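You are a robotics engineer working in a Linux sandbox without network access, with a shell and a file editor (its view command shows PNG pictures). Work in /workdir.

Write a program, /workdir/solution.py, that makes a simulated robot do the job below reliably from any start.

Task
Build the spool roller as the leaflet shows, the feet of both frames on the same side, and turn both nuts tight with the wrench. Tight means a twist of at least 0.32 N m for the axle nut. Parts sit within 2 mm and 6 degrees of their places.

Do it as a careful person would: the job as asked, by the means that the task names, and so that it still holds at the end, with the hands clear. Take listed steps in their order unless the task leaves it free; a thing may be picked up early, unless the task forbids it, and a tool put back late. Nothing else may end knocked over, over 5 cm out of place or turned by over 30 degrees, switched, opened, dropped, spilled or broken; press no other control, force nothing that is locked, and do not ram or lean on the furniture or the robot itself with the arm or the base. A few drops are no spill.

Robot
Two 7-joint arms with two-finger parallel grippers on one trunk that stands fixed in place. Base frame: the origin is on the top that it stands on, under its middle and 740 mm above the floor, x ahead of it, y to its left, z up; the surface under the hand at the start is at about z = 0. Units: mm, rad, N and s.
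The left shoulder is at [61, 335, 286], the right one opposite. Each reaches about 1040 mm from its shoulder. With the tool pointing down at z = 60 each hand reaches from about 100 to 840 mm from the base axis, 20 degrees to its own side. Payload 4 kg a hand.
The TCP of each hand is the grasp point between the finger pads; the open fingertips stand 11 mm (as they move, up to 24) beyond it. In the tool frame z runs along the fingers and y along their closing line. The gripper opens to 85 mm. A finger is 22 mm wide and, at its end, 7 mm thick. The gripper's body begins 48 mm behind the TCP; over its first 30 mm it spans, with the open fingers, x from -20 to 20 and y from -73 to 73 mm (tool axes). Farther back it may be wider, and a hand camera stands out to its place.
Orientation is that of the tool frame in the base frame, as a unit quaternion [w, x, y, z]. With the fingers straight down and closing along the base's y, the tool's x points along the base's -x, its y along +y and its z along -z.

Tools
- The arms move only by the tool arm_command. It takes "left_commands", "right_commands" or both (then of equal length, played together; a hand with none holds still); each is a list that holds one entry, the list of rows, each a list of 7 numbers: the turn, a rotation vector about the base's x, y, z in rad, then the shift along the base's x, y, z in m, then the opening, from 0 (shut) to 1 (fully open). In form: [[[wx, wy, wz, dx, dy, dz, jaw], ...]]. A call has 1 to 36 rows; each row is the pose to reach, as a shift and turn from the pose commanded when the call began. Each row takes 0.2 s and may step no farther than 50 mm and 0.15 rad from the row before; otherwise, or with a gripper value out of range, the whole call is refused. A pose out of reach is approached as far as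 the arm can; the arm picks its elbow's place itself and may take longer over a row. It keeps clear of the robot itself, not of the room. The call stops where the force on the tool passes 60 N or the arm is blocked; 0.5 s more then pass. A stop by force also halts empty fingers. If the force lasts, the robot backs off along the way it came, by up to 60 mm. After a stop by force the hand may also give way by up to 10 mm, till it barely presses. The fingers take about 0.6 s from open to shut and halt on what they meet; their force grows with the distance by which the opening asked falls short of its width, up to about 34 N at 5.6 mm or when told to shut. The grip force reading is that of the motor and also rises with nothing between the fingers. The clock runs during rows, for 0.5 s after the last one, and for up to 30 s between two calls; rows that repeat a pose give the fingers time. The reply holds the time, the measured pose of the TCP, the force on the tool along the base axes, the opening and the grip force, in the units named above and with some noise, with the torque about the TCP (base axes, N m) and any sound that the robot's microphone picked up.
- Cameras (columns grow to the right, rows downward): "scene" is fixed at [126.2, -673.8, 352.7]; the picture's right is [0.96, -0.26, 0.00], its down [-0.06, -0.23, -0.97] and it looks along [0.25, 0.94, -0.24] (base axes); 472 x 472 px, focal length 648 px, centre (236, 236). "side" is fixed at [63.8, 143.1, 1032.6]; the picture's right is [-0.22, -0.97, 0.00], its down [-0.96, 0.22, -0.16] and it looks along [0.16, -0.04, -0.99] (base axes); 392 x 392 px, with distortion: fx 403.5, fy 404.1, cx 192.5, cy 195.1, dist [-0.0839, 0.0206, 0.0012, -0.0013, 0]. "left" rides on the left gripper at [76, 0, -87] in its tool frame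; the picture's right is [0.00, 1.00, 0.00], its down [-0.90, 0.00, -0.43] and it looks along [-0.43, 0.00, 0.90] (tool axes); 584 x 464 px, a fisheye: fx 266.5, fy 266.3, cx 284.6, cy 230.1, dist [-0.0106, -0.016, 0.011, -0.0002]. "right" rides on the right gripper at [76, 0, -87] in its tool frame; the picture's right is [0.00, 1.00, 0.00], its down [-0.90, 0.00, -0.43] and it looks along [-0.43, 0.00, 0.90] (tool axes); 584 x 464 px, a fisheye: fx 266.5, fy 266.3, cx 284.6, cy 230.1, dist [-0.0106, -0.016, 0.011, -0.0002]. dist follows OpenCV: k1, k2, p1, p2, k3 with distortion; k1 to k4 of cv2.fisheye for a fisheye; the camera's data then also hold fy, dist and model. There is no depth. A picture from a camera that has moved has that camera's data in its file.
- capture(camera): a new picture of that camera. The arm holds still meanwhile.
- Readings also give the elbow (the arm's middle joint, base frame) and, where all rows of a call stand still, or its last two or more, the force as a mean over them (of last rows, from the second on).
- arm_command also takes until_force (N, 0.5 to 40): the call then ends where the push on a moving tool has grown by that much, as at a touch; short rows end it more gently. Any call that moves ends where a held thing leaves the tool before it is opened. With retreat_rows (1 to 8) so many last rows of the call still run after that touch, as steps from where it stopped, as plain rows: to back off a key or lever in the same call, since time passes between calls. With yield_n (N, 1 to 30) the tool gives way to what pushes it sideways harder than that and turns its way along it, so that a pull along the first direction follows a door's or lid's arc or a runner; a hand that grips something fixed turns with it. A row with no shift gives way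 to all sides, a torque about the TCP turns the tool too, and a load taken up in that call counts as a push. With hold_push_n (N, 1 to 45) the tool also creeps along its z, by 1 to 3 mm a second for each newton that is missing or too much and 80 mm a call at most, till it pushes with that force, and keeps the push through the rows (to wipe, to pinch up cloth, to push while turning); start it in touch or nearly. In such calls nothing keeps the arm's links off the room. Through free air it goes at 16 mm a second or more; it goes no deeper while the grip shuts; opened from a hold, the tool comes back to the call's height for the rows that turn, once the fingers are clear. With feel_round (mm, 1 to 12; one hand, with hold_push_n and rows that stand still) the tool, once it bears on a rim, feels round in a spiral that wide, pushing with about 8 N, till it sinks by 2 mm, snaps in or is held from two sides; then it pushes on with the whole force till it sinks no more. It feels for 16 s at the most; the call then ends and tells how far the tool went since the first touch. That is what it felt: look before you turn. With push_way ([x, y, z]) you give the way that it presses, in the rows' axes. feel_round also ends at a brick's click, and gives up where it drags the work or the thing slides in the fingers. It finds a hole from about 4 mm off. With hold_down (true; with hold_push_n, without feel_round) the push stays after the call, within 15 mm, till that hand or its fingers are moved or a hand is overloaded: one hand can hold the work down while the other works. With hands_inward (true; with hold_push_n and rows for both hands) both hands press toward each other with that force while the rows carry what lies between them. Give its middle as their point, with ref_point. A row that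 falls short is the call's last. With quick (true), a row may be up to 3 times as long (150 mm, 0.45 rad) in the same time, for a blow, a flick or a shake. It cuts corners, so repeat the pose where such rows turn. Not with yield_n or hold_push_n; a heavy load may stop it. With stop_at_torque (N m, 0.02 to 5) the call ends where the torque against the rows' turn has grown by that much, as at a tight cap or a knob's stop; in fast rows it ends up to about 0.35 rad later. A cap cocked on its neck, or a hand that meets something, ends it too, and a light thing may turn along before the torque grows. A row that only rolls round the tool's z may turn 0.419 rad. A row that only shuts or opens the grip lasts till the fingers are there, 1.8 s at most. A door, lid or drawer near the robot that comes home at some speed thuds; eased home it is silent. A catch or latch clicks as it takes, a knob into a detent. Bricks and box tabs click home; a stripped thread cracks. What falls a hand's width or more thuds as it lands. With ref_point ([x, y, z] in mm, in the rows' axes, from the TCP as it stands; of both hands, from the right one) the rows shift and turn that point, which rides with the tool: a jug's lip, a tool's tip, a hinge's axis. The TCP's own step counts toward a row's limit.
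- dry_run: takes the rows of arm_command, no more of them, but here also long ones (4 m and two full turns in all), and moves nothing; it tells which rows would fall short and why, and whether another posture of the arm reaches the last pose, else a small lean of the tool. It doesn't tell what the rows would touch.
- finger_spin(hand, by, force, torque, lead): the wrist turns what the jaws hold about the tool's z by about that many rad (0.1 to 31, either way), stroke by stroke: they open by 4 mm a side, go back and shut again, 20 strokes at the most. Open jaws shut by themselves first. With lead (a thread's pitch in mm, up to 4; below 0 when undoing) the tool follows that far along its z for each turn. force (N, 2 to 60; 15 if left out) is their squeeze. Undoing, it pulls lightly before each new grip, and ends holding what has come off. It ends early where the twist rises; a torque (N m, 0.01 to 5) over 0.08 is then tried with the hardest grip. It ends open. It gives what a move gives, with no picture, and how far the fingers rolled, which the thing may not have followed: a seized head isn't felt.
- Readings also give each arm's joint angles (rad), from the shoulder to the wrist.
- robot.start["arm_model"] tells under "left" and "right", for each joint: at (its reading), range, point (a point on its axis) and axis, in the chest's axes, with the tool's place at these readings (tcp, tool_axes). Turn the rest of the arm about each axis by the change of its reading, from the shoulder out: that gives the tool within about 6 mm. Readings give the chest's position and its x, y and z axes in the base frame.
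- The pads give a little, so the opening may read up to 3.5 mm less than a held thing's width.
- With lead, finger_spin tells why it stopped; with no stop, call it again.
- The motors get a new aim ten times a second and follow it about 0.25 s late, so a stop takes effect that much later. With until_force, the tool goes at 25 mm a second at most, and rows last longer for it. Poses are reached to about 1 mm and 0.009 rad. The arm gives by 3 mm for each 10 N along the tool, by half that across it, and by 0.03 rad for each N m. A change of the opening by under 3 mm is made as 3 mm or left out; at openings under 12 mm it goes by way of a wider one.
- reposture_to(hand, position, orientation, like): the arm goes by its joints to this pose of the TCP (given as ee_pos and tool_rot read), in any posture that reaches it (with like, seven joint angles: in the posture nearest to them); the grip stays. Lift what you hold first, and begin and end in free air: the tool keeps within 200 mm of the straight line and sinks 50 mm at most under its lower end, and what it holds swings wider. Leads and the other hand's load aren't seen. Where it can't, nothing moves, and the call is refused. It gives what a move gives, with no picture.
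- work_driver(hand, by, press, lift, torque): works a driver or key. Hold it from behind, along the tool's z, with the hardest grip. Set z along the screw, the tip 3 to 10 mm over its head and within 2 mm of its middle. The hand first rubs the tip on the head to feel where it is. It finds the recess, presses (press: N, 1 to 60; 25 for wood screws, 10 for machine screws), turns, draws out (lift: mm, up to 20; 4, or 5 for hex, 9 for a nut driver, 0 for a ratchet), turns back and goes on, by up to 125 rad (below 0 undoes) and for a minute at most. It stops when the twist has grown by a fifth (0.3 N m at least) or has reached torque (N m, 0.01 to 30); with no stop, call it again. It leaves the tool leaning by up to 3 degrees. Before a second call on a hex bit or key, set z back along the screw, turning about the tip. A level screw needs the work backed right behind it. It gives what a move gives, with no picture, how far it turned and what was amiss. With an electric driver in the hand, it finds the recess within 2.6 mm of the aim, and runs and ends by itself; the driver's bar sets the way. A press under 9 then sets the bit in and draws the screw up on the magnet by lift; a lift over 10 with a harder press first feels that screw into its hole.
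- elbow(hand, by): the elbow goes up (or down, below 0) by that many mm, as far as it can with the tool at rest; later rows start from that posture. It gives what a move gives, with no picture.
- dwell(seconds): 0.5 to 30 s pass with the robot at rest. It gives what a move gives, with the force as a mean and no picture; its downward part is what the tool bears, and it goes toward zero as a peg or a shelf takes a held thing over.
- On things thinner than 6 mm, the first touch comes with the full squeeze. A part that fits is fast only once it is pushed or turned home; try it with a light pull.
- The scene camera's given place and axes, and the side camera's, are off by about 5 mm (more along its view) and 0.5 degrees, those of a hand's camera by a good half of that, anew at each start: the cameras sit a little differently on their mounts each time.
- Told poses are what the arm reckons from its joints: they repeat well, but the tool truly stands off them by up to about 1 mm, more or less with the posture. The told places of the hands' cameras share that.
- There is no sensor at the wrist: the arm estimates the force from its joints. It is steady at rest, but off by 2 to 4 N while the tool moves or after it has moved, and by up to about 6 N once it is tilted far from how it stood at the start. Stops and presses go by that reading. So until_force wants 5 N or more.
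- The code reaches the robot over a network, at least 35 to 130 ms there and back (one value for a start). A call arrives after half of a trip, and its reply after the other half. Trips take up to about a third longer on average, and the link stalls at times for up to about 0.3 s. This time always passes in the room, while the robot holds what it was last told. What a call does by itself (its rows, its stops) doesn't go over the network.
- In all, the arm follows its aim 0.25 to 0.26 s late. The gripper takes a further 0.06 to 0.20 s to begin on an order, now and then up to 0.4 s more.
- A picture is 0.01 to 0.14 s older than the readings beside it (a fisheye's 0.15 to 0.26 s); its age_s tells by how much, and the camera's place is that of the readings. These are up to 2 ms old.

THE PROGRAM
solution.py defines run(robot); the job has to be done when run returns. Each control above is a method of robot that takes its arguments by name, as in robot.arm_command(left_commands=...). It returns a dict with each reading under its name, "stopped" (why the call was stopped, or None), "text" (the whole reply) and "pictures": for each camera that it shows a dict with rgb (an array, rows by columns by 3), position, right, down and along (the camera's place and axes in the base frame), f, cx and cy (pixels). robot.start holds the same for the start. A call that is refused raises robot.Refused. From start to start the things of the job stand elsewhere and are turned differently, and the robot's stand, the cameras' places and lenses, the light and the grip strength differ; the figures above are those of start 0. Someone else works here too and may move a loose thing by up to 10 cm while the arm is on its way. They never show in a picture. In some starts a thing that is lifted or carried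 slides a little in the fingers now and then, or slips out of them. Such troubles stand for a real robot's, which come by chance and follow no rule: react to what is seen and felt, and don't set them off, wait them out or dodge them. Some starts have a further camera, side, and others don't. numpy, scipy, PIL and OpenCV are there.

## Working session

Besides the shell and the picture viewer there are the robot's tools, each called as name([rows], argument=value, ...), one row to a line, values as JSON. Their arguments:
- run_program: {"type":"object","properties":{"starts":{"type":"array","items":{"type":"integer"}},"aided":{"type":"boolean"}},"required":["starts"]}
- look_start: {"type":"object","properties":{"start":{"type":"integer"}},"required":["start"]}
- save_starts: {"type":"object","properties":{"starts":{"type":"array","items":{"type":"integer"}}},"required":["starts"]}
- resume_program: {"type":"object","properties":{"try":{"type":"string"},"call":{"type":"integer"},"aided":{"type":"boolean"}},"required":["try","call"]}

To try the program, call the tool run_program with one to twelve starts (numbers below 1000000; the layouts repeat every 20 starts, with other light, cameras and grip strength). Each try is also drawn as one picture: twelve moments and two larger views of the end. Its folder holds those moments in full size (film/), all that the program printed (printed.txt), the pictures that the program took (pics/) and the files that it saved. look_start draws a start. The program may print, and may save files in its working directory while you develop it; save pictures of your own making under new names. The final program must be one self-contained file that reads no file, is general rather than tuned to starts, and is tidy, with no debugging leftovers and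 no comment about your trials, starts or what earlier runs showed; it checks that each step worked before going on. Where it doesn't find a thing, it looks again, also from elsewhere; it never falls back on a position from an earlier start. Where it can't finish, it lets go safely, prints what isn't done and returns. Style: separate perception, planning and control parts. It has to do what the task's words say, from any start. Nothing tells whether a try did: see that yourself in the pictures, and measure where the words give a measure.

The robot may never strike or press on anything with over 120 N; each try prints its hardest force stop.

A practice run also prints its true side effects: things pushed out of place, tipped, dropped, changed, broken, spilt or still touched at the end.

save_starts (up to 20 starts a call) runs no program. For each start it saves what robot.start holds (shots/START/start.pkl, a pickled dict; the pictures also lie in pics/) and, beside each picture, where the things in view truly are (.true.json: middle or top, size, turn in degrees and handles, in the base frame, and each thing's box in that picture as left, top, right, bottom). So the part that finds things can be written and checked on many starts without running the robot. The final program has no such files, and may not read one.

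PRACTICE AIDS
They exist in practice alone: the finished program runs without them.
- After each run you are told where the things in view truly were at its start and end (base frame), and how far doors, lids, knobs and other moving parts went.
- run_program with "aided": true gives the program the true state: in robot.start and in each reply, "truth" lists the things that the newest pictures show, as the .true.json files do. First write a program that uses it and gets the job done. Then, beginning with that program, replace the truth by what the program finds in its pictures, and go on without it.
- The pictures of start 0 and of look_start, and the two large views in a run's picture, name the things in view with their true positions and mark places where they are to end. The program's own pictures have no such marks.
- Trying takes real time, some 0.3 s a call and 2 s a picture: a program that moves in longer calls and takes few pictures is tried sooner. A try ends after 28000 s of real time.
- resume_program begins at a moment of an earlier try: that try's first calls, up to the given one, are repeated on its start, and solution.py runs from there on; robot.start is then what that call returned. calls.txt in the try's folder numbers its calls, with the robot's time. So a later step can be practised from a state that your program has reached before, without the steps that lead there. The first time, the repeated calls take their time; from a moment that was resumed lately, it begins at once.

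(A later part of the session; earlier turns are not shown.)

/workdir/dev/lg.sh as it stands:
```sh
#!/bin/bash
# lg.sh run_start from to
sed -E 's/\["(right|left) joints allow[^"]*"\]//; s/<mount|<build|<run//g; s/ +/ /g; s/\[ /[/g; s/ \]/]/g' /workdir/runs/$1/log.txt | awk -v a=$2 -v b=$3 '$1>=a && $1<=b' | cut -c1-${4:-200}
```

```bash
cd /workdir; F='s/W[0-9]+$//; s/<attempt//; s/T \[[^]]*\] //'; t=$(grep -m1 "## \[found no way past" runs/016_start176/log.txt | awk '{print int($1)}'); ./dev/lg.sh 016_start176 $((t-14)) $((t+4)) 250 | sed -E "$F" | cut -c1-220; echo; grep -E "^ *[0-9.]+ (part|Slope)" runs/016_start176/log.txt | cut -c1-200 | grep -E "spacer|Slope"
```

```text
 482.6 r go<rise<pick<take [182.1 -126.4 57.] y-104.8 t-8.0 r170 d [0.5 0. 0.] F [-1. 1. -0.2] w 12.8 q 0.8 0.5 -0.3 
 485.6 r travel<hover<thread_on [256.6 11.5 167.] y-134.8 t-8.0 r158 d [0.4 0. 0.1] F [-2.1 -0.1 2.4] w 12.8 q 0.8 0.5 -0.4 
 486.7 r hover<thread_on [256.7 11.5 166.9] y-134.8 t-8.0 r158 d [0.5 0. 0.] F [-2.1 0.1 2.2] w 12.8 q 0.8 0.5 -0.4 
 486.7 look 48
 486.7 refit True axle frame [254.63 -40.42 18.25] up s0.87 truth-est [0.37 0.37 -0.25] tilt 0 yaw -90.33
 486.7 in_hand [0.99 0. 22.96] -> [0.99 0. 22.96] yaw75.5 spacer [255.12 9.93 144.03] up s0.69 truth-est [-0.12 0.07 -0.03] tilt 0
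 487.9 r go<feel_for<thread_on [256.7 10.8 158.3] y-135.3 t-8.0 r157 d [0.2 -0.3 -0.6] F [-1.2 1.2 0.9] w 12.8 q 0.8 0.5 -0.4 
 488.9 r go<feel_for<thread_on [256.8 11.3 156.1] y-135.3 t-8.0 r157 d [0.3 0.2 0.2] F [-1.7 1.4 1.7] w 12.8 q 0.8 0.5 -0.4 
 490.8 r touch<feel_for<thread_on [256.4 11. 141.6] y-134.8 t-8.0 r157 d [-0.1 -0.1 -0.3] F [-1.4 1.6 0.3] w 12.8 q 0.8 0.5 -0.3 
 493.4 r touch<thread_on [256.1 11.2 126.9] y-134.8 t-8.0 r157 d [-0.4 0.1 3.8] F [-1.9 1.5 1.5] w 12.8 q 0.8 0.6 -0.3 stopped in row 9 (right hand): the force on the tool changed by as much as was asked; the 
 494.4 r nudge<grip<release<thread_on [256.1 11.2 126.9] y-134.8 t-8.0 r157 d [0. 0. 0.] F [-1.8 1.6 1.1] w 22.9 q 0.8 0.6 -0.3 
 495.5 r go<rise<clear_axle<thread_on [256.6 11.2 165.3] y-134.8 t-8.0 r158 d [0.5 0. -0.1] F [-0.9 1.5 0.9] w 22.9 q 0.8 0.5 -0.4 
 496.6 r inspect [256.5 11.1 165.] y-134.8 t-8.0 r158 d [0.4 -0.1 -0.4] F [-0.9 1.5 1.] w 22.9 q 0.8 0.5 -0.4 
 496.6 look 49
 496.6 refit True axle frame [254.56 -40.52 18.25] up s0.86 truth-est [0.44 0.46 -0.25] tilt 0 yaw -90.39
 496.6 height spacer [254.9 9.48 104.25] up s0.00 truth-est [0.1 -0.48 -0.25] tilt 0
 496.6 ## h0.8
 496.6 ## [found no way past the robot's own body]
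 496.6 PRINT Trying again: found no way past the robot's own body.
 498.6 r nudge<grip<release<free_hand [256.5 11.1 165.] y-134.8 t-8.0 r158 d [0.2 -0.1 -0.4] F [-1. 1.5 1.] w 33.6 q 0.8 0.5 -0.4 
 499.6 r go<rise<clear_axle<free_hand [256.5 11.1 165.] y-134.8 t-8.0 r158 d [0.2 -0.1 -0.4] F [-0.9 1.5 1.] w 33.6 q 0.8 0.5 -0.4 
 499.6 ## [found no way past the robot's own body]
 499.6 PRINT Trying again: found no way past the robot's own body.

  49.4 part spacer [176.72 -78.05  18.14] up s0.89 truth-est [ 0.28  0.05 -0.14] tilt 0
  49.4 part spacer [ 180.64 -129.19   18.13] up s0.89 truth-est [ 0.36  0.19 -0.13] tilt 0
  49.4 part spacer [180.66 -37.21  18.16] up s0.88 truth-est [ 0.34  0.21 -0.16] tilt 0
  49.4 part spacer [118.96 230.66   4.08] up s0.81 truth-est [ 1.04 -0.66 -0.08] tilt 180
  49.4 Slope(foot=array([412.12,  -5.11,   0.  ]), back=array([ 1.  ,  0.07, -0.  ]), rise=np.float64(1.735416152179487), half_width=255.0)
```

View /workdir/runs/016_start180/film.png

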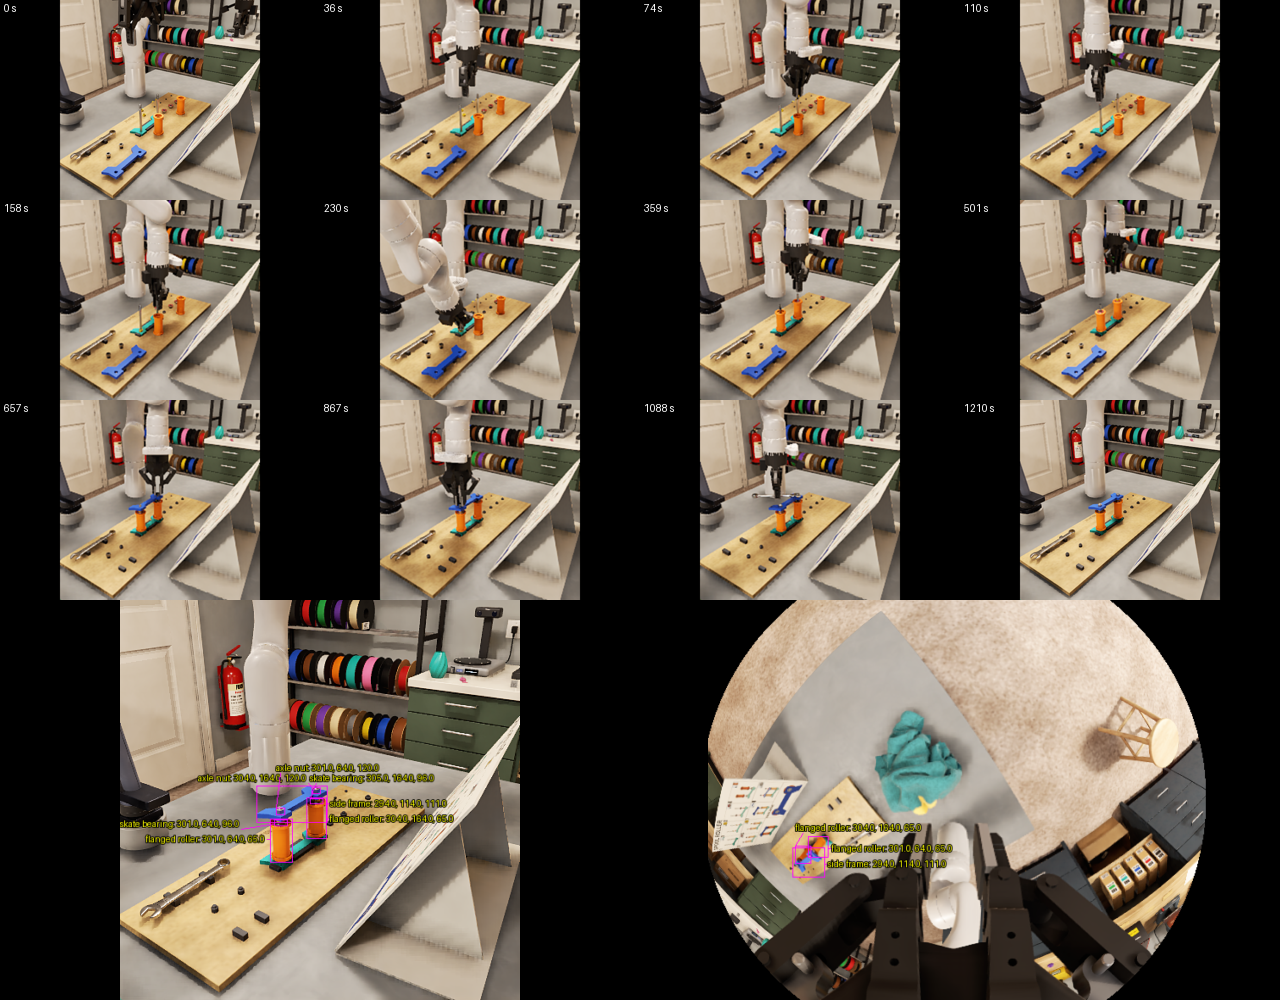

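```bash
cd /workdir && wc -l src/*.py && cat src/c_planning.py
```

```text
   284 src/a_geometry.py
   574 src/b_perception.py
   494 src/c_planning.py
   155 src/d_control.py
   622 src/e_job.py
  2129 total
# ======================================================================================
# Planning
# ======================================================================================

TRAVEL_FLOOR = AXLE_TIP + 14        # between two places the hand and its load stay above this
LOOK_FLOOR = 96.0                   # the fingertips' height for a look at a part: above a standing roller
LOWEST_OVER_AXLE = AXLE_TIP - 42    # the TCP's height at which an axle between the fingers nears the palm
ROW_SHIFT, ROW_TURN = 45.0, 0.13
YAWS = np.arange(24) * 15 * DEG
LEANS = np.array([0, 8, -8, 16, -16, 24, -24, 32, -32]) * DEG
PAD_OFFSETS = (0, 4, -4, 7, -7)
WOUND_UP, UNWOUND = 325 * DEG, 25 * DEG      # the hand's roll at either end of a stroke on a nut
FLAT = 60 * DEG                     # from one flat of a nut to the next
STROKE = 58 * DEG                   # the longest pull of the spanner
JAW_CLEAR = 21.0                    # drawn back so far, its jaw is clear of the nut
SAG = {ROLLER: 6, SPANNER: 10}      # by how much these may come to hang lower than they were taken
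CAMERA_PLACE = np.array([76.0, 0.0, -87.0])


@dataclass(eq=False)
class Pose:
    """A pose of the tool: fingers down and turned by yaw. A tilt leans the hand toward that yaw, camera on top."""
    place: np.ndarray
    yaw: float
    tilt: float = 0.0

    @cached_property
    def axes(self):
        return turn_z(self.yaw) @ turn_y(self.tilt) @ np.diag([-1.0, 1.0, -1.0])

    @staticmethod
    def of(place, axes):
        return Pose(place, heading(axes[:, 1]) - np.pi / 2, np.arctan2(axes[2, 0], -axes[2, 2]))

    @staticmethod
    def putting(local, point, yaw, tilt=0.0):
        """The pose that brings a point of the tool frame to a point of the base frame."""
        return Pose(point - Pose(point, yaw, tilt).axes @ local, yaw, tilt)

    def to_world(self, points):
        return np.asarray(points, float) @ self.axes.T + self.place

    def lowest(self, points):
        return self.to_world(points)[:, 2].min()

    def shifted(self, by):
        return replace(self, place=self.place + by)

    def at(self, z):
        return replace(self, place=at_height(self.place, z))

    def turned(self, angle, pivot):
        return Pose(pivot + turn_z(angle) @ (self.place - pivot), self.yaw + angle, self.tilt)


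def line(start, goal, step=ROW_SHIFT):
    """Poses, one for each row, on the straight way to the goal."""
    shift, spin, lean = goal.place - start.place, wrap(goal.yaw - start.yaw), goal.tilt - start.tilt
    count = int(max(np.linalg.norm(shift) / step, np.hypot(spin, lean) / ROW_TURN)) + 1
    return [Pose(start.place + s * shift, start.yaw + s * spin, start.tilt + s * lean)
            for s in np.arange(1, count + 1) / count]


class Limb:
    """What one arm can reach with its elbow up."""

    # Least and greatest value, and the distance from them at which the strain begins.
    LIMITS = np.array([(262, 722, 45),                  # from the shoulder to the wrist
                       (0.25, 1.9, 0.2),                # the wrist's bend
                       (-2.6, 2.6, 0.6),                # the forearm's twist
                       (20 * DEG, 340 * DEG, 0.2),      # the hand's roll
                       (240, np.inf, 20),               # from the shoulder to the wrist, seen from above
                       (112, np.inf, 90),               # the same from the other shoulder, less the room that a lean takes
                       (55, np.inf, 50)])               # how far the wrist is ahead of the shoulder

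    def __init__(self, model, chest):
        shoulder, elbow, wrist = np.array(model["point"])[[1, 3, 5]]
        self.shoulder = shoulder + chest
        self.upper, self.fore, self.hand = np.linalg.norm(np.diff([shoulder, elbow, wrist, model["tcp"]], axis=0), axis=1)

    def span(self, pose):
        return pose.place - self.hand * pose.axes[:, 2] - self.shoulder

    def posture(self, pose):
        span, (_, closing, fingers) = self.span(pose), pose.axes.T
        length, side = np.linalg.norm(span), unit(np.cross(UP, span))
        drop = np.arccos(np.clip((self.fore ** 2 + length ** 2 - self.upper ** 2) / (2 * self.fore * length), -1, 1))
        forearm = turn(side * drop) @ unit(span)
        hinge = unit(np.cross(forearm, fingers))
        return np.array([length, np.arccos(np.clip(forearm @ fingers, -1, 1)),
                         np.arctan2(np.cross(side, hinge) @ forearm, side @ hinge),
                         np.arctan2(np.cross(closing, hinge) @ fingers, closing @ hinge) % (2 * np.pi),
                         np.hypot(*span[:2]), np.hypot(span[0], span[1] + 2 * self.shoulder[1]) - 70 * abs(np.sin(pose.tilt)), span[0]])

    def roll(self, pose):
        return self.posture(pose)[3]

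    def strain(self, pose):
        """Zero well inside the limits, one at a limit and infinite beyond."""
        spare = np.min((self.posture(pose)[:, None] - self.LIMITS[:, :2]) * [1, -1], axis=1) / self.LIMITS[:, 2]
        return np.sum(np.maximum(1 - spare, 0) ** 2) if spare.min() >= 0 else np.inf

    def swing(self, start, roll, goal):
        """Poses on the way to the goal that takes the wrist round the shoulder and keeps the roll in its range."""
        ends = []
        for pose, near in ((start, roll), (goal, self.roll(goal))):
            span = self.span(pose)
            bearing = heading(span)
            ends.append([np.hypot(*span[:2]), bearing, pose.place[2], near + wrap(pose.yaw - bearing - near), pose.tilt])

        def between(share):
            radius, bearing, z, spin, tilt = np.array([1 - share, share]) @ ends
            wrist = self.shoulder + radius * way(bearing)
            return Pose.putting([0, 0, -self.hand], wrist, bearing + spin, tilt).at(z)

        samples = [between(share) for share in np.linspace(0, 1, 9)]
        rows = max(max(np.linalg.norm(b.place - a.place) / ROW_SHIFT, np.hypot(b.yaw - a.yaw, b.tilt - a.tilt) / ROW_TURN)
                   for a, b in zip(samples, samples[1:]))
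        return [between(share) for share in np.linspace(0, 1, int(8 * rows) + 2)]

    def rest(self):
        """High and out to its own side, clear of the other arm."""
        bearing = np.sign(self.shoulder[1]) * 35 * DEG
        return Pose(at_height(self.shoulder + 330 * way(bearing), 520), bearing + np.pi)


def skin(boxes, step):
    """Points all over the faces of boxes."""
    points = []
    for ranges in boxes:
        grid = np.stack(np.meshgrid(*(np.linspace(a, b, int((b - a) / step) + 2) for a, b in ranges)), axis=-1)
        outer = np.ones(grid.shape[:3], bool)
        outer[1:-1, 1:-1, 1:-1] = False
        points.append(grid[outer])
    return np.vstack(points)


@lru_cache(maxsize=64)
def hand_points(width, opening):
    """The fingers as they sweep from one opening to the other, and the bulk behind: links, cameras and wrist."""
    boxes = finger_boxes(width, opening)
    behind = [((55, 100), (-25, 25), (-115, -66)), ((36, 60), (-14, 14), (-128, -92)), ((30, 75), (-47, 47), (-175, -138)),
              ((-52, -28), (-26, 26), (-122, -79)), ((-42, 42), (-44, 44), (-140, -96)), ((-48, 46), (-46, 46), (-320, -140))]
    return skin(boxes[:4], 3), np.vstack([skin(boxes[4:], 8), skin(behind, 12)])


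class Relief:
    """The height of all that stands on the table, on a grid of 1 mm round the board."""

    SIZE = 1100
    ENDLESS = 2000

    def __init__(self, scene, shoulders, without=None, axle=None):
        self.origin = np.round(scene.board.place[:2]) - self.SIZE // 2
        self.points = np.dstack([np.moveaxis(np.indices((self.SIZE,) * 2), 0, 2) + self.origin, np.zeros((self.SIZE,) * 2)])
        self.heights = scene.leaflet.heights(self.points) if scene.leaflet else np.zeros((self.SIZE,) * 2)
        for body in scene.bodies(without):
            for prism in body.kind.solid:
                self.raise_to(body, prism)
        cv2.circle(self.heights, self.cell(np.zeros(2)), 58, self.ENDLESS, -1)      # the robot's trunk
        if axle is not None:
            cv2.circle(self.heights, self.cell(axle), 19, 0, -1)
        self.aloft = np.clip(beyond_board(scene.board, self.points) - 120, 0, 150)      # room for things that were not seen
        for shoulder in shoulders:
            cv2.line(self.aloft, self.cell(np.zeros(2)), self.cell(shoulder), self.ENDLESS, 104)
        self.widened = {}

    def cell(self, point):
        return [int(k) for k in self.cells(point)[::-1]]

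    def cells(self, points):
        return np.clip(np.round(points[..., :2] - self.origin).astype(int), 0, self.SIZE - 1)

    def raise_to(self, body, prism, far=1e6):
        corners = body.to_world(prism.corners)
        low, high = self.cells(corners.min(axis=0)), self.cells(corners.max(axis=0)) + 1
        window = self.heights[low[0]:high[0], low[1]:high[1]]
        eye = at_height(corners.mean(axis=0), far)
        rays = unit(self.points[low[0]:high[0], low[1]:high[1]].reshape(-1, 3) - eye)
        np.maximum(window, (far + body.entry(eye, rays, [prism]) * rays[:, 2]).reshape(window.shape), out=window)

    def lift(self, points, margin, high=False):
        """How far the points must rise to clear all that lies within a margin of them; high ones also mind the shoulders."""
        if (margin, high) not in self.widened:
            kernel = cv2.getStructuringElement(cv2.MORPH_ELLIPSE, (2 * margin + 1,) * 2)
            heights = np.maximum(self.heights, self.aloft) if high else self.heights
            self.widened[margin, high] = cv2.dilate(heights.astype(np.float32), kernel)
        return np.max(self.widened[margin, high][tuple(self.cells(points).T)] - points[:, 2])

    def room(self, pose, width, opening, rise=0.0):
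        """A cost for how narrow it is for the hand, and the pose raised by what it needs, up to rise."""
        fingers, bulk = (pose.to_world(points) for points in hand_points(round(width), round(opening)))
        if self.lift(bulk, 6, True) < -3:
            for margin, cost in ((4, 0), (2, 0.4), (1, 1.5), (0, 4)):
                lift = max(self.lift(fingers, margin) + 1.3, 0)
                if lift <= rise:
                    return cost + 0.3 * lift, pose.shifted(lift * UP)
        return np.inf, pose

    def free_spots(self, radius):
        """Points of the board with at least so much level room round them, each with that room."""
        level = (abs(self.heights - BOARD_TOP) < 0.5).astype(np.uint8)
        room = cv2.distanceTransform(level, cv2.DIST_L2, 5)[::15, ::15]
        return list(zip(self.points[::15, ::15][room >= radius] + BOARD_TOP * UP, room[room >= radius]))


@dataclass
class Hold:
    """Where the fingers may take a part: a point of it that lies so deep between them, and the hand's choices."""
    point: np.ndarray
    depth: float
    width: float
    yaws: np.ndarray
    tilts: np.ndarray = field(default_factory=lambda: LEANS)
    offsets: tuple = (0,)
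    cost: float = 0.0       # by which it is worse than the part's best hold


def holds(part):
    kind, both_ways = part.kind, np.array([0, np.pi])
    if not part.upright:
        along = heading(part.axes[:, 2]) + both_ways
        if kind is ROLLER:
            return [Hold(part.place, 12, 30, along, np.arange(-60, 61, 6) * DEG),
                    Hold(part.place, 10, kind.height, along + np.pi / 2),
                    *(Hold(part.to_world([0, 0, z]), 12, 30, along, np.arange(-54, 55, 6) * DEG, cost=2) for z in (-16, 16))]
        return [Hold(part.place, 5, kind.width * np.cos(aslant) + kind.height * abs(np.sin(aslant)), along + aslant,
                     offsets=(*PAD_OFFSETS, 9, -9, 10.5, -10.5), cost=min(6 * abs(np.sin(2 * aslant)), 3))
                for aslant in np.array([0, -7, 7, -15, 15, -45, 45, -75, 75, 90]) * DEG]
    if kind is SPANNER:
        return [Hold(on_spanner(part, station), depth, width, handle_heading(part) + both_ways, cost=cost + 3 * (depth < 9))
                for station, width, cost in ((92, kind.width, 0), (80, 12.5, 1), (68, 12, 2)) for depth in (9, 3.5)]
    if kind is SIDE_FRAME:
        return [Hold(part.to_world([0, -5, 4]), 6.5, kind.width, part.yaw + both_ways)]
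    top = part.place + kind.height / 2 * UP
    if kind is ROLLER:
        return [Hold(top, 20, kind.width, YAWS)]
    return [Hold(top, 6, kind.width, part.yaw + YAWS[::4] if kind is NUT else YAWS, offsets=PAD_OFFSETS)]


def slightness(held, width):
    """A cost for how little of a lying spacer's length the pads cover."""
    if held.kind is not SPACER or abs(held.axes[2, 2]) > 0.75:
        return 0.0
    along = held.to_world(np.linspace(-4, 4, 17)[:, None] * UP)
    covered = np.mean((abs(along[:, 0]) < 11) & (along[:, 2] < finger_reach(width) - 1.8))
    return 6 * (1 - covered) if covered > 0.45 else np.inf


def opening_for(width):
    return min(8 + 1.12 * width, 85.0)


def standing_tilts(held):
    """The hand's tilts at which a held part will stand when it is let go, the best first."""
    sideways, along = held.axes[[0, 2], 2]
    standing = wrap(np.arctan2(-sideways, along) - 40 * DEG, np.pi) + 40 * DEG
    low_corner = held.kind is SPACER and held.place[0] < 1       # there it nearly touches the board when let go
    rights_itself = (43 if low_corner else 3) * DEG
    tilts = sorted({np.clip(standing, -45 * DEG, most * DEG) for most in (62, 55, 48)}, reverse=True)
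    return [tilt for tilt in tilts if abs(held.axes[1, 2]) < 0.3 and abs(standing - tilt) < rights_itself
            and Pose(np.zeros(3), 0, tilt).to_world(held.place - 12 * UP)[2] < 10]


def squared_up(spacer, yaw, width):
    """A lying spacer between pads that have closed to this width: they hold it by its ends, or by its barrel."""
    return replace(spacer, axes=turn_z(yaw + 90 * DEG * (width < 10.5)) @ turn_y(90 * DEG))


@dataclass
class Grasp:
    arm: object
    pose: Pose
    width: float
    held: Body          # the part in the tool frame
    direct: bool        # whether it can go on to its seat from this grasp
    stands: bool        # whether it can be put down upright
    cost: float


class Planner:
    """Chooses arms, poses and ways that are in reach and clear of what the scene holds."""

    def __init__(self, scene, arms):
        self.scene, self.arms = scene, arms
        self.shunned = []       # poses at which something went wrong

    def relief(self, without=None, axle=None):
        return Relief(self.scene, [arm.limb.shoulder for arm in self.arms], without, axle)

    def effort(self, arm, pose, rise=0.0):
        """What it costs this arm to get to a pose, and from there up by so much."""
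        cost = arm.limb.strain(pose) + arm.limb.strain(pose.shifted(rise * UP))
        if np.isinf(cost):
            return cost
        cost += sum(3 for bad in self.shunned if apart(bad.place, pose.place) < 30 and abs(wrap(bad.yaw - pose.yaw)) < 0.7)
        return cost + 0.2 * abs(arm.limb.roll(pose) - arm.roll) + 1.5 * arm.resting + 1.5 * (not arm.calibrated)

    @staticmethod
    def cheapest(options, what, place=None):
        """The choice of least cost among tuples that begin with their cost."""
        cost, *choice = min(options, key=lambda option: option[0], default=(np.inf,))
        if np.isinf(cost):
            raise NoRoom(what, place)
        return choice

    def route(self, arm, goal, opening):
        """Poses from where the arm is up to a safe height, across, and down to the goal."""
        load = [arm.held.corners() + SAG.get(arm.held.kind, 0) * UP] if arm.held else []
        points = np.vstack([*hand_points(round(opening), round(opening)), *load])
        relief, frame = self.relief(), self.scene.frame.place
        hubs = [Pose(frame, heading(frame - arm.limb.shoulder) + roll) for roll in (arm.roll, arm.limb.roll(goal))]
        for stops in ([arm.pose, goal], [arm.pose, *hubs, goal]):
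            z = max(max(relief.lift(pose.to_world(points), 6, True) + 12, TRAVEL_FLOOR - pose.lowest(points))
                    for pose in self.swings(arm, [stop.at(0) for stop in stops])[1:])
            if z < 500:
                across = self.swings(arm, [stop.at(max(z, stop.place[2])) for stop in stops])
                up = line(arm.pose, across[0]) + across[:1] if z > arm.place[2] + 3 else []
                down = across[-1:] + line(across[-1], goal, 30) if z > goal.place[2] + 3 else [goal]
                return up + across[1:] + down
        raise Trouble("found no way past the robot's own body")

    @staticmethod
    def swings(arm, stops):
        poses = [stops[0]]
        for k, stop in enumerate(stops[1:]):
            poses += arm.limb.swing(poses[-1], arm.limb.roll(poses[-1]) if k else arm.roll, stop)[1:]
        return poses

    def lookout(self, arms, eye, yaw=None):
        """An arm and a pose that bring its camera to a point, or as near to it as is in reach."""
        relief, options = self.relief(), []
        for arm, facing, nearer in itertools.product(arms, YAWS, (0, 40, -40, 80, -80, 130, -130, 200)):
            pose = Pose.putting(CAMERA_PLACE, eye - nearer * unit(at_height(eye - arm.limb.shoulder, 0)), facing)
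            cost = self.effort(arm, pose) + abs(nearer) / 30 + (0 if yaw is None else 1.5 * abs(wrap(facing - yaw)))
            if cost < np.inf:
                options.append((cost + relief.room(pose, 0, 85)[0], arm, pose))
        return self.cheapest(options, "look there")

    def over(self, grasp):
        """A pose straight above a grasp from which to look at the part."""
        fingers = hand_points(round(grasp.width), round(opening_for(grasp.width)))[0]
        return grasp.pose.shifted(max(LOOK_FLOOR - grasp.pose.lowest(fingers), 45) * UP)

    def grasps(self, part, relief):
        for hold, arm in itertools.product(holds(part), self.arms):
            for yaw, tilt in itertools.product(hold.yaws, hold.tilts):
                pad = np.array([0, 0, finger_reach(hold.width) - hold.depth])
                effort = self.effort(arm, Pose.putting(pad, hold.point, yaw, tilt), TRAVEL_FLOOR - BOARD_TOP)
                for offset in hold.offsets if effort < np.inf else ():
                    pose = Pose.putting(pad + [offset, 0, 0], hold.point, yaw, tilt)
                    narrow, pose = relief.room(pose, hold.width, opening_for(hold.width), 2.5 + 3 * abs(np.sin(tilt)))
                    cost = effort + narrow + hold.cost + slightness(part.within(pose), hold.width)
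                    if cost < np.inf:
                        yield self.rate(arm, pose, hold.width, part, offset, cost)

    def grasp(self, part, seat=None):
        """The best grasp for a part: one that takes it to its seat, else one that takes it to a better place."""
        grasps = sorted(self.grasps(part, self.relief(without=part)), key=lambda grasp: grasp.cost)
        bare = seat and self.relief(without=part, axle=seat.place)
        for grasp in grasps[:60]:
            if not (seat and grasp.direct) or min(cost for cost, _ in self.seatings(grasp, seat, bare)) < np.inf:
                return grasp
        if grasps and abs(grasps[0].pose.tilt) > 10 * DEG:
            return replace(grasps[0], direct=False)
        raise NoRoom(f"take the {part.kind.name}", (seat if grasps else part).place)

    @staticmethod
    def rate(arm, pose, width, part, offset, cost):
        held = part.within(pose)
        stands = bool(standing_tilts(held))
        direct = part.upright and (part.kind is not NUT or (pose.tilt == 0 and offset == 0))
        if part.kind is ROLLER and stands and not part.upright:
            cost += 3 * abs(abs(pose.tilt) - 50 * DEG)
        else:
            cost += 6 * abs(pose.tilt) + 0.12 * abs(offset + 7 * (stands and not part.upright))
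        if part.kind is SPANNER:
            direct = direct and held.place[0] > 0       # the jaw belongs on the camera's side
            cost += 12 * abs(pose.tilt) + 12 * (not direct)
        return Grasp(arm, pose, width, held, direct, stands, cost + (0 if direct else 5 if stands else 10))

    def seatings(self, grasp, seat, relief):
        """Poses that have the held part on its seat, or as low over it as the palm allows, with their costs."""
        held, tilt, opening = grasp.held, grasp.pose.tilt, opening_for(grasp.width)
        fixed_yaw = seat.yaw - held.carried_by(Pose(seat.place, 0, tilt)).yaw
        for yaw in {SIDE_FRAME: [fixed_yaw], SPANNER: fixed_yaw + YAWS[::4]}.get(held.kind, YAWS):
            pose = Pose.putting(held.place, seat.place, yaw, tilt)
            pose = pose.at(max(pose.place[2], LOWEST_OVER_AXLE))
            cost = self.effort(grasp.arm, pose, TRAVEL_FLOOR - pose.lowest(held.corners()))
            if cost < np.inf:
                cost += relief.room(pose, grasp.width, opening, 3)[0] + self.next_step_cost(grasp, pose, seat, relief)
            yield cost, pose

    def next_step_cost(self, grasp, pose, seat, relief):
        """A nut needs a long first stroke. The spanner needs room to turn, and best comes along the frame, which tips least so."""
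        limb, kind = grasp.arm.limb, grasp.held.kind
        if kind is NUT:
            return abs(limb.roll(pose) - WOUND_UP)
        if kind is SPANNER:
            free, narrow = self.pull(grasp, pose, seat.place, relief)
            across = abs(np.sin(grasp.held.carried_by(pose).yaw - self.scene.frame.yaw))
            return 3 * across + narrow + 6 * (STROKE - free) if free > 0.35 * STROKE else np.inf
        return 0.0

    @staticmethod
    def pull(grasp, pose, pivot, relief):
        """How far the spanner can be pulled round from a pose and still be drawn off, and the worst cost on that way."""
        handle = np.array([on_spanner(grasp.held, station) for station in range(-10, 130, 4)])
        approach, free, worst, spare = grasp.held.carried_by(pose).yaw, 0.0, 0.0, 0.06
        for angle in np.linspace(-spare, STROKE + spare, 11):
            swept = [pose.turned(-angle, pivot).shifted(-back * way(approach - angle)) for back in (0, JAW_CLEAR)]
            cost = max(np.inf if relief.lift(p.to_world(handle), 16) > 0
                       else grasp.arm.limb.strain(p) + relief.room(p, grasp.width, grasp.width + 16)[0] for p in swept)
            if np.isinf(cost):
                break
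            free, worst = angle - spare, max(worst, cost)
        return free, worst

    def seating(self, grasp, seat):
        options = self.seatings(grasp, seat, self.relief(axle=seat.place))
        return self.cheapest(options, f"bring the {grasp.held.kind.name} to its place", seat.place)[0]

    def set_downs(self, grasp, tilt, stands, relief):
        """Poses at this tilt that have the held part just over a free spot of the board, the best first."""
        arm, held = grasp.arm, grasp.held
        size = np.linalg.norm(held.kind.corners[:, :2] if stands else held.kind.corners, axis=1).max()
        fingers = hand_points(round(grasp.width), round(opening_for(grasp.width)))[0]
        level = Pose(np.zeros(3), 0, tilt)
        bottom = min(level.lowest(held.corners()), level.lowest(fingers) - 1.5)
        spots = [(-min(room, size + 45) / 10 + abs(apart(spot, arm.limb.shoulder) - 480) / 150
                  + max(190 - apart(spot, self.scene.frame.place), 0) / 30 * (held.kind is ROLLER), spot)
                 for spot, room in relief.free_spots(min(size + 8, 42))]
        options = []
        for rank, (worth, spot) in enumerate(sorted(spots, key=lambda s: s[0])):
            for yaw in YAWS if rank < 60 or len(options) < 10 else ():
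                pose = Pose.putting(held.place, spot, yaw, tilt).at(BOARD_TOP - bottom)
                cost = worth + self.effort(arm, pose, TRAVEL_FLOOR - BOARD_TOP)
                if cost < np.inf and relief.lift(pose.to_world(held.corners()), 4) < 1:
                    cost += relief.room(pose, grasp.width, opening_for(grasp.width), 1)[0]
                    options += [(cost, pose)] * bool(cost < np.inf)
        return [pose for _, pose in sorted(options, key=lambda option: option[0])]

    def laying_down(self, grasp):
        """A pose in which to let the held part go, upright if that can be, and how the part will rest there."""
        held, relief = replace(grasp.held, score=0.0), self.relief()
        if held.kind in (SPANNER, SIDE_FRAME):      # these go back on their rests
            pose = self.back_on_rests(grasp)
            part = held.carried_by(pose)
            if self.effort(grasp.arm, pose, TRAVEL_FLOOR - BOARD_TOP) < np.inf and relief.lift(part.corners(), 2) < 7:
                return pose, part
        for tilt in standing_tilts(held):
            for pose in self.set_downs(grasp, tilt, True, relief)[:1]:
                part = held.carried_by(pose)
                return pose, Body(held.kind, at_height(part.place, BOARD_TOP + held.kind.height / 2), turn_z(part.yaw))
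        poses = self.set_downs(grasp, grasp.pose.tilt, False, relief)
        if not poses:
            raise NoRoom(f"put the {held.kind.name} down", None)
        pose = next((pose for pose in poses[:150] if self.can_stand_up(held.carried_by(pose), relief)), poses[0])
        return pose, held.carried_by(pose)

    def back_on_rests(self, grasp):
        held, tilt = grasp.held, grasp.pose.tilt
        home, level = self.scene.holder(held.kind, held.kind.holders[0]), held.carried_by(Pose(np.zeros(3), 0, tilt))
        if held.kind is SPANNER:        # either side up
            return Pose.putting(on_spanner(held, 80), on_spanner(home, 80), handle_heading(home) - handle_heading(level), tilt)
        return Pose.putting(held.place, home.place, home.yaw - level.yaw, tilt)

    def can_stand_up(self, part, relief):
        """Whether a lying part can be taken so that it stands when it is put down, even if it rolls a little."""
        rolled = (replace(part, place=part.place + aside * np.cross(UP, part.axes[:, 2])) for aside in (0, -8, 8))
        return all(any(grasp.stands and grasp.cost < 12 for grasp in self.grasps(body, relief)) for body in rolled)

    def at_axle(self, point, opening, tilt, cost_of):
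        """An arm and a pose in which the fingertips, astride an axle, are at this point of it."""
        relief, options = self.relief(axle=point), []
        edge = np.array([-11.0 * (tilt > 0), 0, finger_reach(opening)])
        for arm, yaw in itertools.product(self.arms, YAWS):
            pose = Pose.putting(edge, point, yaw, tilt)
            cost = self.effort(arm, pose, TRAVEL_FLOOR - point[2])
            if cost < np.inf:
                options.append((cost + cost_of(arm, pose) + relief.room(pose, opening, opening + 12)[0], arm, pose))
        return self.cheapest(options, "reach the part on the axle", point)

    def pushing(self, point, opening, tilt):
        """Under load the arm yields along its reach: the pads should lie that way."""
        return self.at_axle(point, opening, tilt, lambda arm, pose: abs(np.sin(pose.yaw - heading(point - arm.limb.shoulder))))

    def spinning(self, point):
        """At a nut the wrist needs room to roll both ways."""
        return self.at_axle(point, NUT.width, 0, lambda arm, pose: 3 * abs(arm.limb.roll(pose) - WOUND_UP + 1.5 * FLAT))

    def pinching(self, point, width, yaw):
        """The fingers close along the line that they would at this yaw."""
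        return self.at_axle(point, width, 0, lambda arm, pose: 10 * abs(np.sin(pose.yaw - yaw)))
```

```bash
cd /workdir && cat src/e_job.py | head -330
```

```text
# ======================================================================================
# The job
# ======================================================================================

TRIES = 7
SEATED = 2.5            # a part counts as on its seat when it is seen no higher than this
FELT_SEATED = 1.6       # or when it is felt no higher than this
PUSH_OPENINGS = {SPACER: 10.0, BEARING: 11.0, ROLLER: 23.0, SIDE_FRAME: 0.0, NUT: 11.0}
PUSH_FORCE = 38.0
PUSH_TILT = 34 * DEG    # leaning so, the fingertips reach down an axle that is longer than they are
JAW_LIFT = 1.5          # the spanner's jaw goes so far above the nut's middle, to be clear of the frame
JAW_ON = 0.8            # and stops so far short of having the nut at its bottom
TIGHT = 0.88            # the felt load at which a nut has stopped turning, about twice the twist that the task asks
PRY = 0.3               # a twist also pries the fingers open: so much is added to that load for each mm
MOST_SWIVEL = 1.2
OVERVIEWS = [(400, -170, 340), (400, -20, 340), (400, 130, 340)]
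STATIONS = [(x, -25, 312) for x in (-250, -90, 80, 220)]        # places for the camera, in the board's axes
FAR_STATIONS = [(-380, -60, 330), (-200, -170, 330), (60, -170, 330), (330, -110, 330), (330, 90, 330),
                (60, 110, 330), (-200, 110, 330)]
PROBES = np.vstack([np.zeros((1, 3)), circle(1.3, 6)[[0, 3, 1, 4, 2, 5]], circle(2.6, 10)])


class Job:
    def __init__(self, robot):
        self.scene = Scene()
        self.arms = [Arm(robot, side) for side in ("right", "left")]
        self.planner = Planner(self.scene, self.arms)
        self.grasp = None       # by which the working arm holds its part
        self.tight = []         # the nuts that the spanner has been turned on far enough

    # ---------------------------------------------------------------- getting about

    def travel(self, goal, opening=None):
        arm = self.arm
        route = self.planner.route(arm, goal, arm.width if opening is None else opening)
        if opening is not None:
            if arm.place[2] < TRAVEL_FLOOR + 15:        # the fingers keep their opening till they are clear
                top = max(k for k, pose in enumerate(route) if k == 0 or apart(pose.place, arm.place) < 0.5)
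                arm.move(route[:top + 1])
                route = route[top:]
            arm.opening = opening
        try:
            arm.move(route)
        except Trouble:
            self.planner.shunned.append(goal)
            raise

    def rest(self, arm):
        goal = arm.limb.rest()
        if self.scene.frame:
            arm.move(self.planner.route(arm, goal, arm.width))
        else:
            lifted = arm.pose.at(max(arm.place[2], OVERVIEWS[0][2]))
            arm.move(line(arm.pose, lifted) + arm.limb.swing(lifted, arm.roll, goal))
        arm.resting = True
        if abs(arm.swivel) > MOST_SWIVEL:
            with contextlib.suppress(arm.robot.Refused):
                arm.square_shoulder()

    def use(self, arm):
        for other in self.arms:
            if other is not arm and not other.resting:
                self.rest(other)
        self.arm, arm.resting = arm, False
        if self.scene.frame and not arm.calibrated:
            self.calibrate([])

    def look_from(self, eye, arms, yaw=None):
        arm, pose = self.planner.lookout(arms, eye, yaw)
        self.use(arm)
        self.travel(pose, None if arm.held else FULLY_OPEN)
        return arm.look()

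    def station(self, place):
        return at_height(self.scene.board.to_world(place), place[2])

    # ---------------------------------------------------------------- finding things

    def survey(self, arm):
        """Finds the board, the leaflet and the parts."""
        scene, views = self.scene, []
        self.use(arm)
        if abs(arm.swivel) > MOST_SWIVEL:
            self.rest(arm)
            self.use(arm)
        arm.opening = FULLY_OPEN
        arm.go(arm.pose.at(max(arm.place[2], OVERVIEWS[0][2])), ROW_SHIFT)
        for roll, higher in ((320 * DEG, 0), (250 * DEG, 90), (160 * DEG, 90)):
            for place in sorted(np.array(OVERVIEWS) + higher * UP, key=lambda place: apart(place, arm.place)):
                arm.move(arm.limb.swing(arm.pose, arm.roll, Pose(place, heading(place - arm.limb.shoulder) + roll)))
                views.append(arm.look())
            if scene.find_frame(views):
                break
        else:
            raise Trouble("the axle frame was not found")
        scene.leaflet = find_leaflet(views, scene.board)
        for kind in (ROLLER, SIDE_FRAME):
            scene.find_parts(kind, views)
        stations = self.calibrate(views)
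        scene.leaflet = find_leaflet(views[-3:] + stations, scene.board) or scene.leaflet
        scene.loose = []
        for kind in (ROLLER, SIDE_FRAME, BEARING, SPANNER, NUT, SPACER):
            scene.find_parts(kind, stations)

    def calibrate(self, views):
        """Looks along the board and at the frame from all sides to learn how the camera sits; gives the former views."""
        arm, scene = self.arm, self.scene
        arm.calibrated = True
        eyes = [self.station(place) for place in STATIONS]
        eyes = eyes if apart(eyes[0], arm.place) < apart(eyes[-1], arm.place) else eyes[::-1]
        stations = [self.look_from(eye, [arm], scene.board.yaw + np.pi / 2) for eye in eyes]
        views = views + stations
        rolls = [(5.6, 165, 0), (4.2, 200, 40), (2.7, 165, 0), (1.3, 200, 30)]
        for roll, z, aside in rolls if arm.roll > np.pi else rolls[::-1]:
            yaw = heading(scene.frame.place - arm.limb.shoulder) + roll
            self.travel(Pose(at_height(scene.frame.place + aside * way(yaw), z), yaw))
            views.append(arm.look())
        frame, board = calibrate(arm.mount, views, [scene.frame, scene.board], scene.bodies()[2:])
        scene.move_frame(frame)
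        scene.board = board
        return stations

    def look_for(self, kind, count, stations, near, facing=np.pi / 2):
        """Looks from these stations, the nearest first, till so many loose parts of a kind are known."""
        scene = self.scene
        for eye in sorted(map(self.station, stations), key=lambda eye: apart(eye, near)):
            if len(scene.parts(kind)) < count:
                with contextlib.suppress(NoRoom):       # a far station may be out of reach
                    view = self.look_from(eye, self.arms, scene.board.yaw + facing)
                    scene.follow_rollers(view)
                    scene.find_parts(kind, [view])

    def find_part(self, kind, near):
        """The loose part of a kind that is nearest to a place; where none is known, the hands look about for one."""
        scene = self.scene
        self.look_for(kind, 1, STATIONS, near)
        self.look_for(kind, 1, FAR_STATIONS, near)
        if not scene.parts(kind):
            scene.emptied = []
            self.look_for(kind, 1, STATIONS + FAR_STATIONS, near, -np.pi / 2)
        if not scene.parts(kind):
            raise Trouble(f"no {kind.name} was found")
        return min(scene.parts(kind), key=lambda part: apart(part.place, near))

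    def find_frame_again(self):
        for higher in (0, 80):
            if self.scene.find_frame([self.look_from(self.station((x, -25, 330 + higher)), [self.arm]) for x in (-70, 70)]):
                return
        raise Trouble("the axle frame is not to be seen")

    def inspect(self, seat):
        """How far above its seat a part sits on the axle, or None if there is none."""
        scene, arm = self.scene, self.arm
        if seat.kind is NUT:
            return self.feel_nut(seat)
        for aside in (None, 70 * DEG, 70 * DEG):
            place = seat.carried_by(scene.frame).place
            if aside is None and apart(arm.place, place) < 15 and apart(arm.pose.to_world(CAMERA_PLACE), place) > 60:
                view = arm.look()
            else:
                yaw = arm.pose.yaw + (aside or 0)
                view = self.look_from(at_height(place - 95 * way(yaw), 252), [arm], yaw)
            height = scene.height_over(seat, view) if scene.refit_frame(view, [seat.carried_by(scene.frame)]) else None
            if height is not None:
                return height
        return None

    def feel_nut(self, seat):
        """The same for a nut, which does not show well on the frame: the fingertips touch it, astride the axle."""
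        arm, goal = self.planner.spinning(seat.carried_by(self.scene.frame).place + NUT.height / 2 * UP)
        self.reach_over(arm, goal, PUSH_OPENINGS[NUT])
        arm.touch(goal.shifted(-5 * UP), 6, 18)
        height = arm.place[2] - goal.place[2]
        self.leave_push()
        return height if height > -3 else None

    # ---------------------------------------------------------------- taking and laying down

    def take(self, kind, near, seat=None):
        """Takes the part of a kind that is nearest to a place, after a fresh look at it from above."""
        scene, planner = self.scene, self.planner
        for _ in range(6):
            part = self.find_part(kind, near)
            near, grasp = part.place, planner.grasp(part, seat and seat.carried_by(scene.frame))
            self.use(grasp.arm)
            self.travel(planner.over(grasp), opening_for(grasp.width))
            view = self.arm.look()
            scene.follow_rollers(view)
            part = scene.look_again(part, view)
            if part is None:
                planner.shunned.append(grasp.pose)
                continue
            near, grasp = part.place, planner.grasp(part, seat and seat.carried_by(scene.frame))
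            pose = self.arm.pose
            if grasp.arm is self.arm and apart(grasp.pose.place, pose.place) < 12 \
                    and np.hypot(wrap(grasp.pose.yaw - pose.yaw), grasp.pose.tilt - pose.tilt) < 20 * DEG:
                return self.pick(part, grasp)
        raise Trouble(f"the {kind.name} could not be taken")

    def fetch(self, kind, seat):
        """Takes a part so that it can go on its seat; one that lies badly is first put in a better place."""
        near = seat.carried_by(self.scene.frame).place      # a part that fell close by must go before it is built over
        self.look_for(kind, self.scene.due(kind), STATIONS, near)
        for _ in range(5):
            self.take(kind, near, seat)
            if self.grasp.direct:
                return
            self.lay_down()
            near = self.arm.place
        raise Trouble(f"the {kind.name} could not be stood up")

    def make_room(self, place):
        """Moves a roller away that crowds this place; else forgets the part there, so that it is looked for anew."""
        scene = self.scene
        if any(1 < apart(roller.place, place) < 130 for roller in scene.parts(ROLLER)):
            self.take(ROLLER, place)
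            self.lay_down()
        else:
            scene.loose = [part for part in scene.loose if apart(part.place, place) > 1]

    def pick(self, part, grasp):
        arm = self.arm
        arm.opening = opening_for(grasp.width)
        arm.go(grasp.pose.at(arm.place[2]))
        arm.touch(grasp.pose, 10, 3)
        if arm.place[2] < grasp.pose.place[2] + 3:
            arm.grip(0)
            if -3.5 < arm.width - grasp.width < 2.5 or (arm.width > 5 and not part.upright):
                gripped = squared_up(part, arm.pose.yaw, arm.width) if part.kind is SPACER and not part.upright else part
                arm.held = gripped.within(arm.pose)
                arm.held.place[1] = grasp.held.place[1]
                self.grasp = replace(grasp, held=arm.held, width=grasp.width if part.upright else arm.width)
                self.scene.take(part)
                arm.rise(16, 8)
                return
            arm.release()
        self.planner.shunned.append(grasp.pose)
        self.scene.loose.remove(part)
        raise Trouble(f"the fingers missed the {part.kind.name}")

    def lay_down(self):
        pose, part = self.planner.laying_down(self.grasp)
        self.put(pose, part)

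    def put(self, pose, part):
        """Lowers the held part till it touches, near this pose, and lets it go."""
        arm = self.arm
        self.travel(pose.at(pose.place[2] + LOOK_FLOOR - BOARD_TOP))
        arm.touch(pose.shifted(-2 * UP), 6)
        if arm.place[2] > pose.place[2] + 12:
            self.planner.shunned.append(pose)
            raise Trouble(f"something is in the way of the {part.kind.name}")
        arm.release()
        self.scene.loose.append(part)
        arm.rise(45, 12)

    # ---------------------------------------------------------------- mounting

    def hover(self, seat):
        """Holds the part over the axles, looks at both, and gives the pose that has it on its seat."""
        arm, scene = self.arm, self.scene
        for _ in range(2):
            goal = self.planner.seating(self.grasp, seat.carried_by(scene.frame))
            self.travel(self.sunk(goal, AXLE_TIP - TRAVEL_FLOOR))
            view = arm.look()
            if scene.refit_frame(view, [arm.held.carried_by(view.hand[0])]):
                arm.held = scene.in_hand(arm.held, view)
                target = seat.carried_by(scene.frame)
                turn_by = wrap(target.yaw - arm.held.carried_by(goal).yaw) * (seat.kind is SIDE_FRAME)
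                return Pose.putting(arm.held.place, target.place, goal.yaw + turn_by, goal.tilt)
            self.find_frame_again()
        raise Trouble("the axle frame is not where it was")

    def depth(self, pose):
        """How far below the axles' tips the held part reaches at this pose."""
        return AXLE_TIP - pose.to_world(self.arm.held.place)[2] + self.arm.held.kind.height / 2

    def sunk(self, pose, depth):
        return pose.shifted((self.depth(pose) - depth) * UP)

    def feel_for(self, goal, below):
        """Lowers the held part to a pose, trying round about till it gets so far below; gives that pose, or None."""
        arm = self.arm
        for probe in PROBES:
            trial = goal.shifted(turn_z(goal.yaw) @ probe)
            arm.go(trial.shifted(6 * UP))
            arm.go(trial.shifted(3 * UP))       # the felt force jumps as the arm turns from rising to sinking
            arm.touch(trial.shifted(-(below + 4) * UP), 7, 7)
            if arm.place[2] < goal.place[2] - below:
                return trial
            arm.rise(3)
        return None

    def feel_tip(self, on_tip):
        """Touches the axle's tip with the held part's rim; gives the pose at the height that this proves."""
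        arm, aside = self.arm, on_tip.shifted(4.5 * on_tip.axes[:, 1])
        arm.go(aside.shifted(4 * UP))
        if not arm.touch(aside.shifted(-8.5 * UP), 7, 13):
            raise Trouble(f"the {arm.held.kind.name} did not meet the axle")
        on_tip = on_tip.at(arm.place[2])
        arm.rise(3)
        return on_tip

    def thread_on(self, seat):
        """Puts the held part on its axle and lets it go there."""
        arm, kind = self.arm, seat.kind
        goal = self.hover(seat)
        on_tip = self.sunk(goal, 0)
        start = self.feel_for(self.feel_tip(on_tip), 0.8) if kind in (BEARING, NUT) else self.feel_for(on_tip, 7)
        if kind is BEARING:         # it grips the axle, maybe unfelt: the fingers only start it, and never draw it back
            if start is None:
                arm.go(on_tip.at(arm.place[2]))
            arm.press(arm.aimed if start else on_tip, 20)
        elif start is None:
            raise Trouble(f"the {kind.name} does not go on the axle")
        elif kind is NUT:           # one long stroke starts it on the thread
            arm.nudge(-1.3 * UP)
            arm.spin(arm.roll - UNWOUND)
        else:
            goal = start.at(goal.place[2])
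            arm.touch(goal.at(max(goal.place[2] - 4, LOWEST_OVER_AXLE)), 8, 10)
            if kind is ROLLER and arm.place[2] > goal.place[2] + 3.5:
                arm.rise(3)
                if self.feel_for(goal.shifted(6 * UP), 2.5) is None:
                    raise Trouble("the roller does not go on its bearing")
        arm.release()
        self.clear_axle()

    def clear_axle(self):
```

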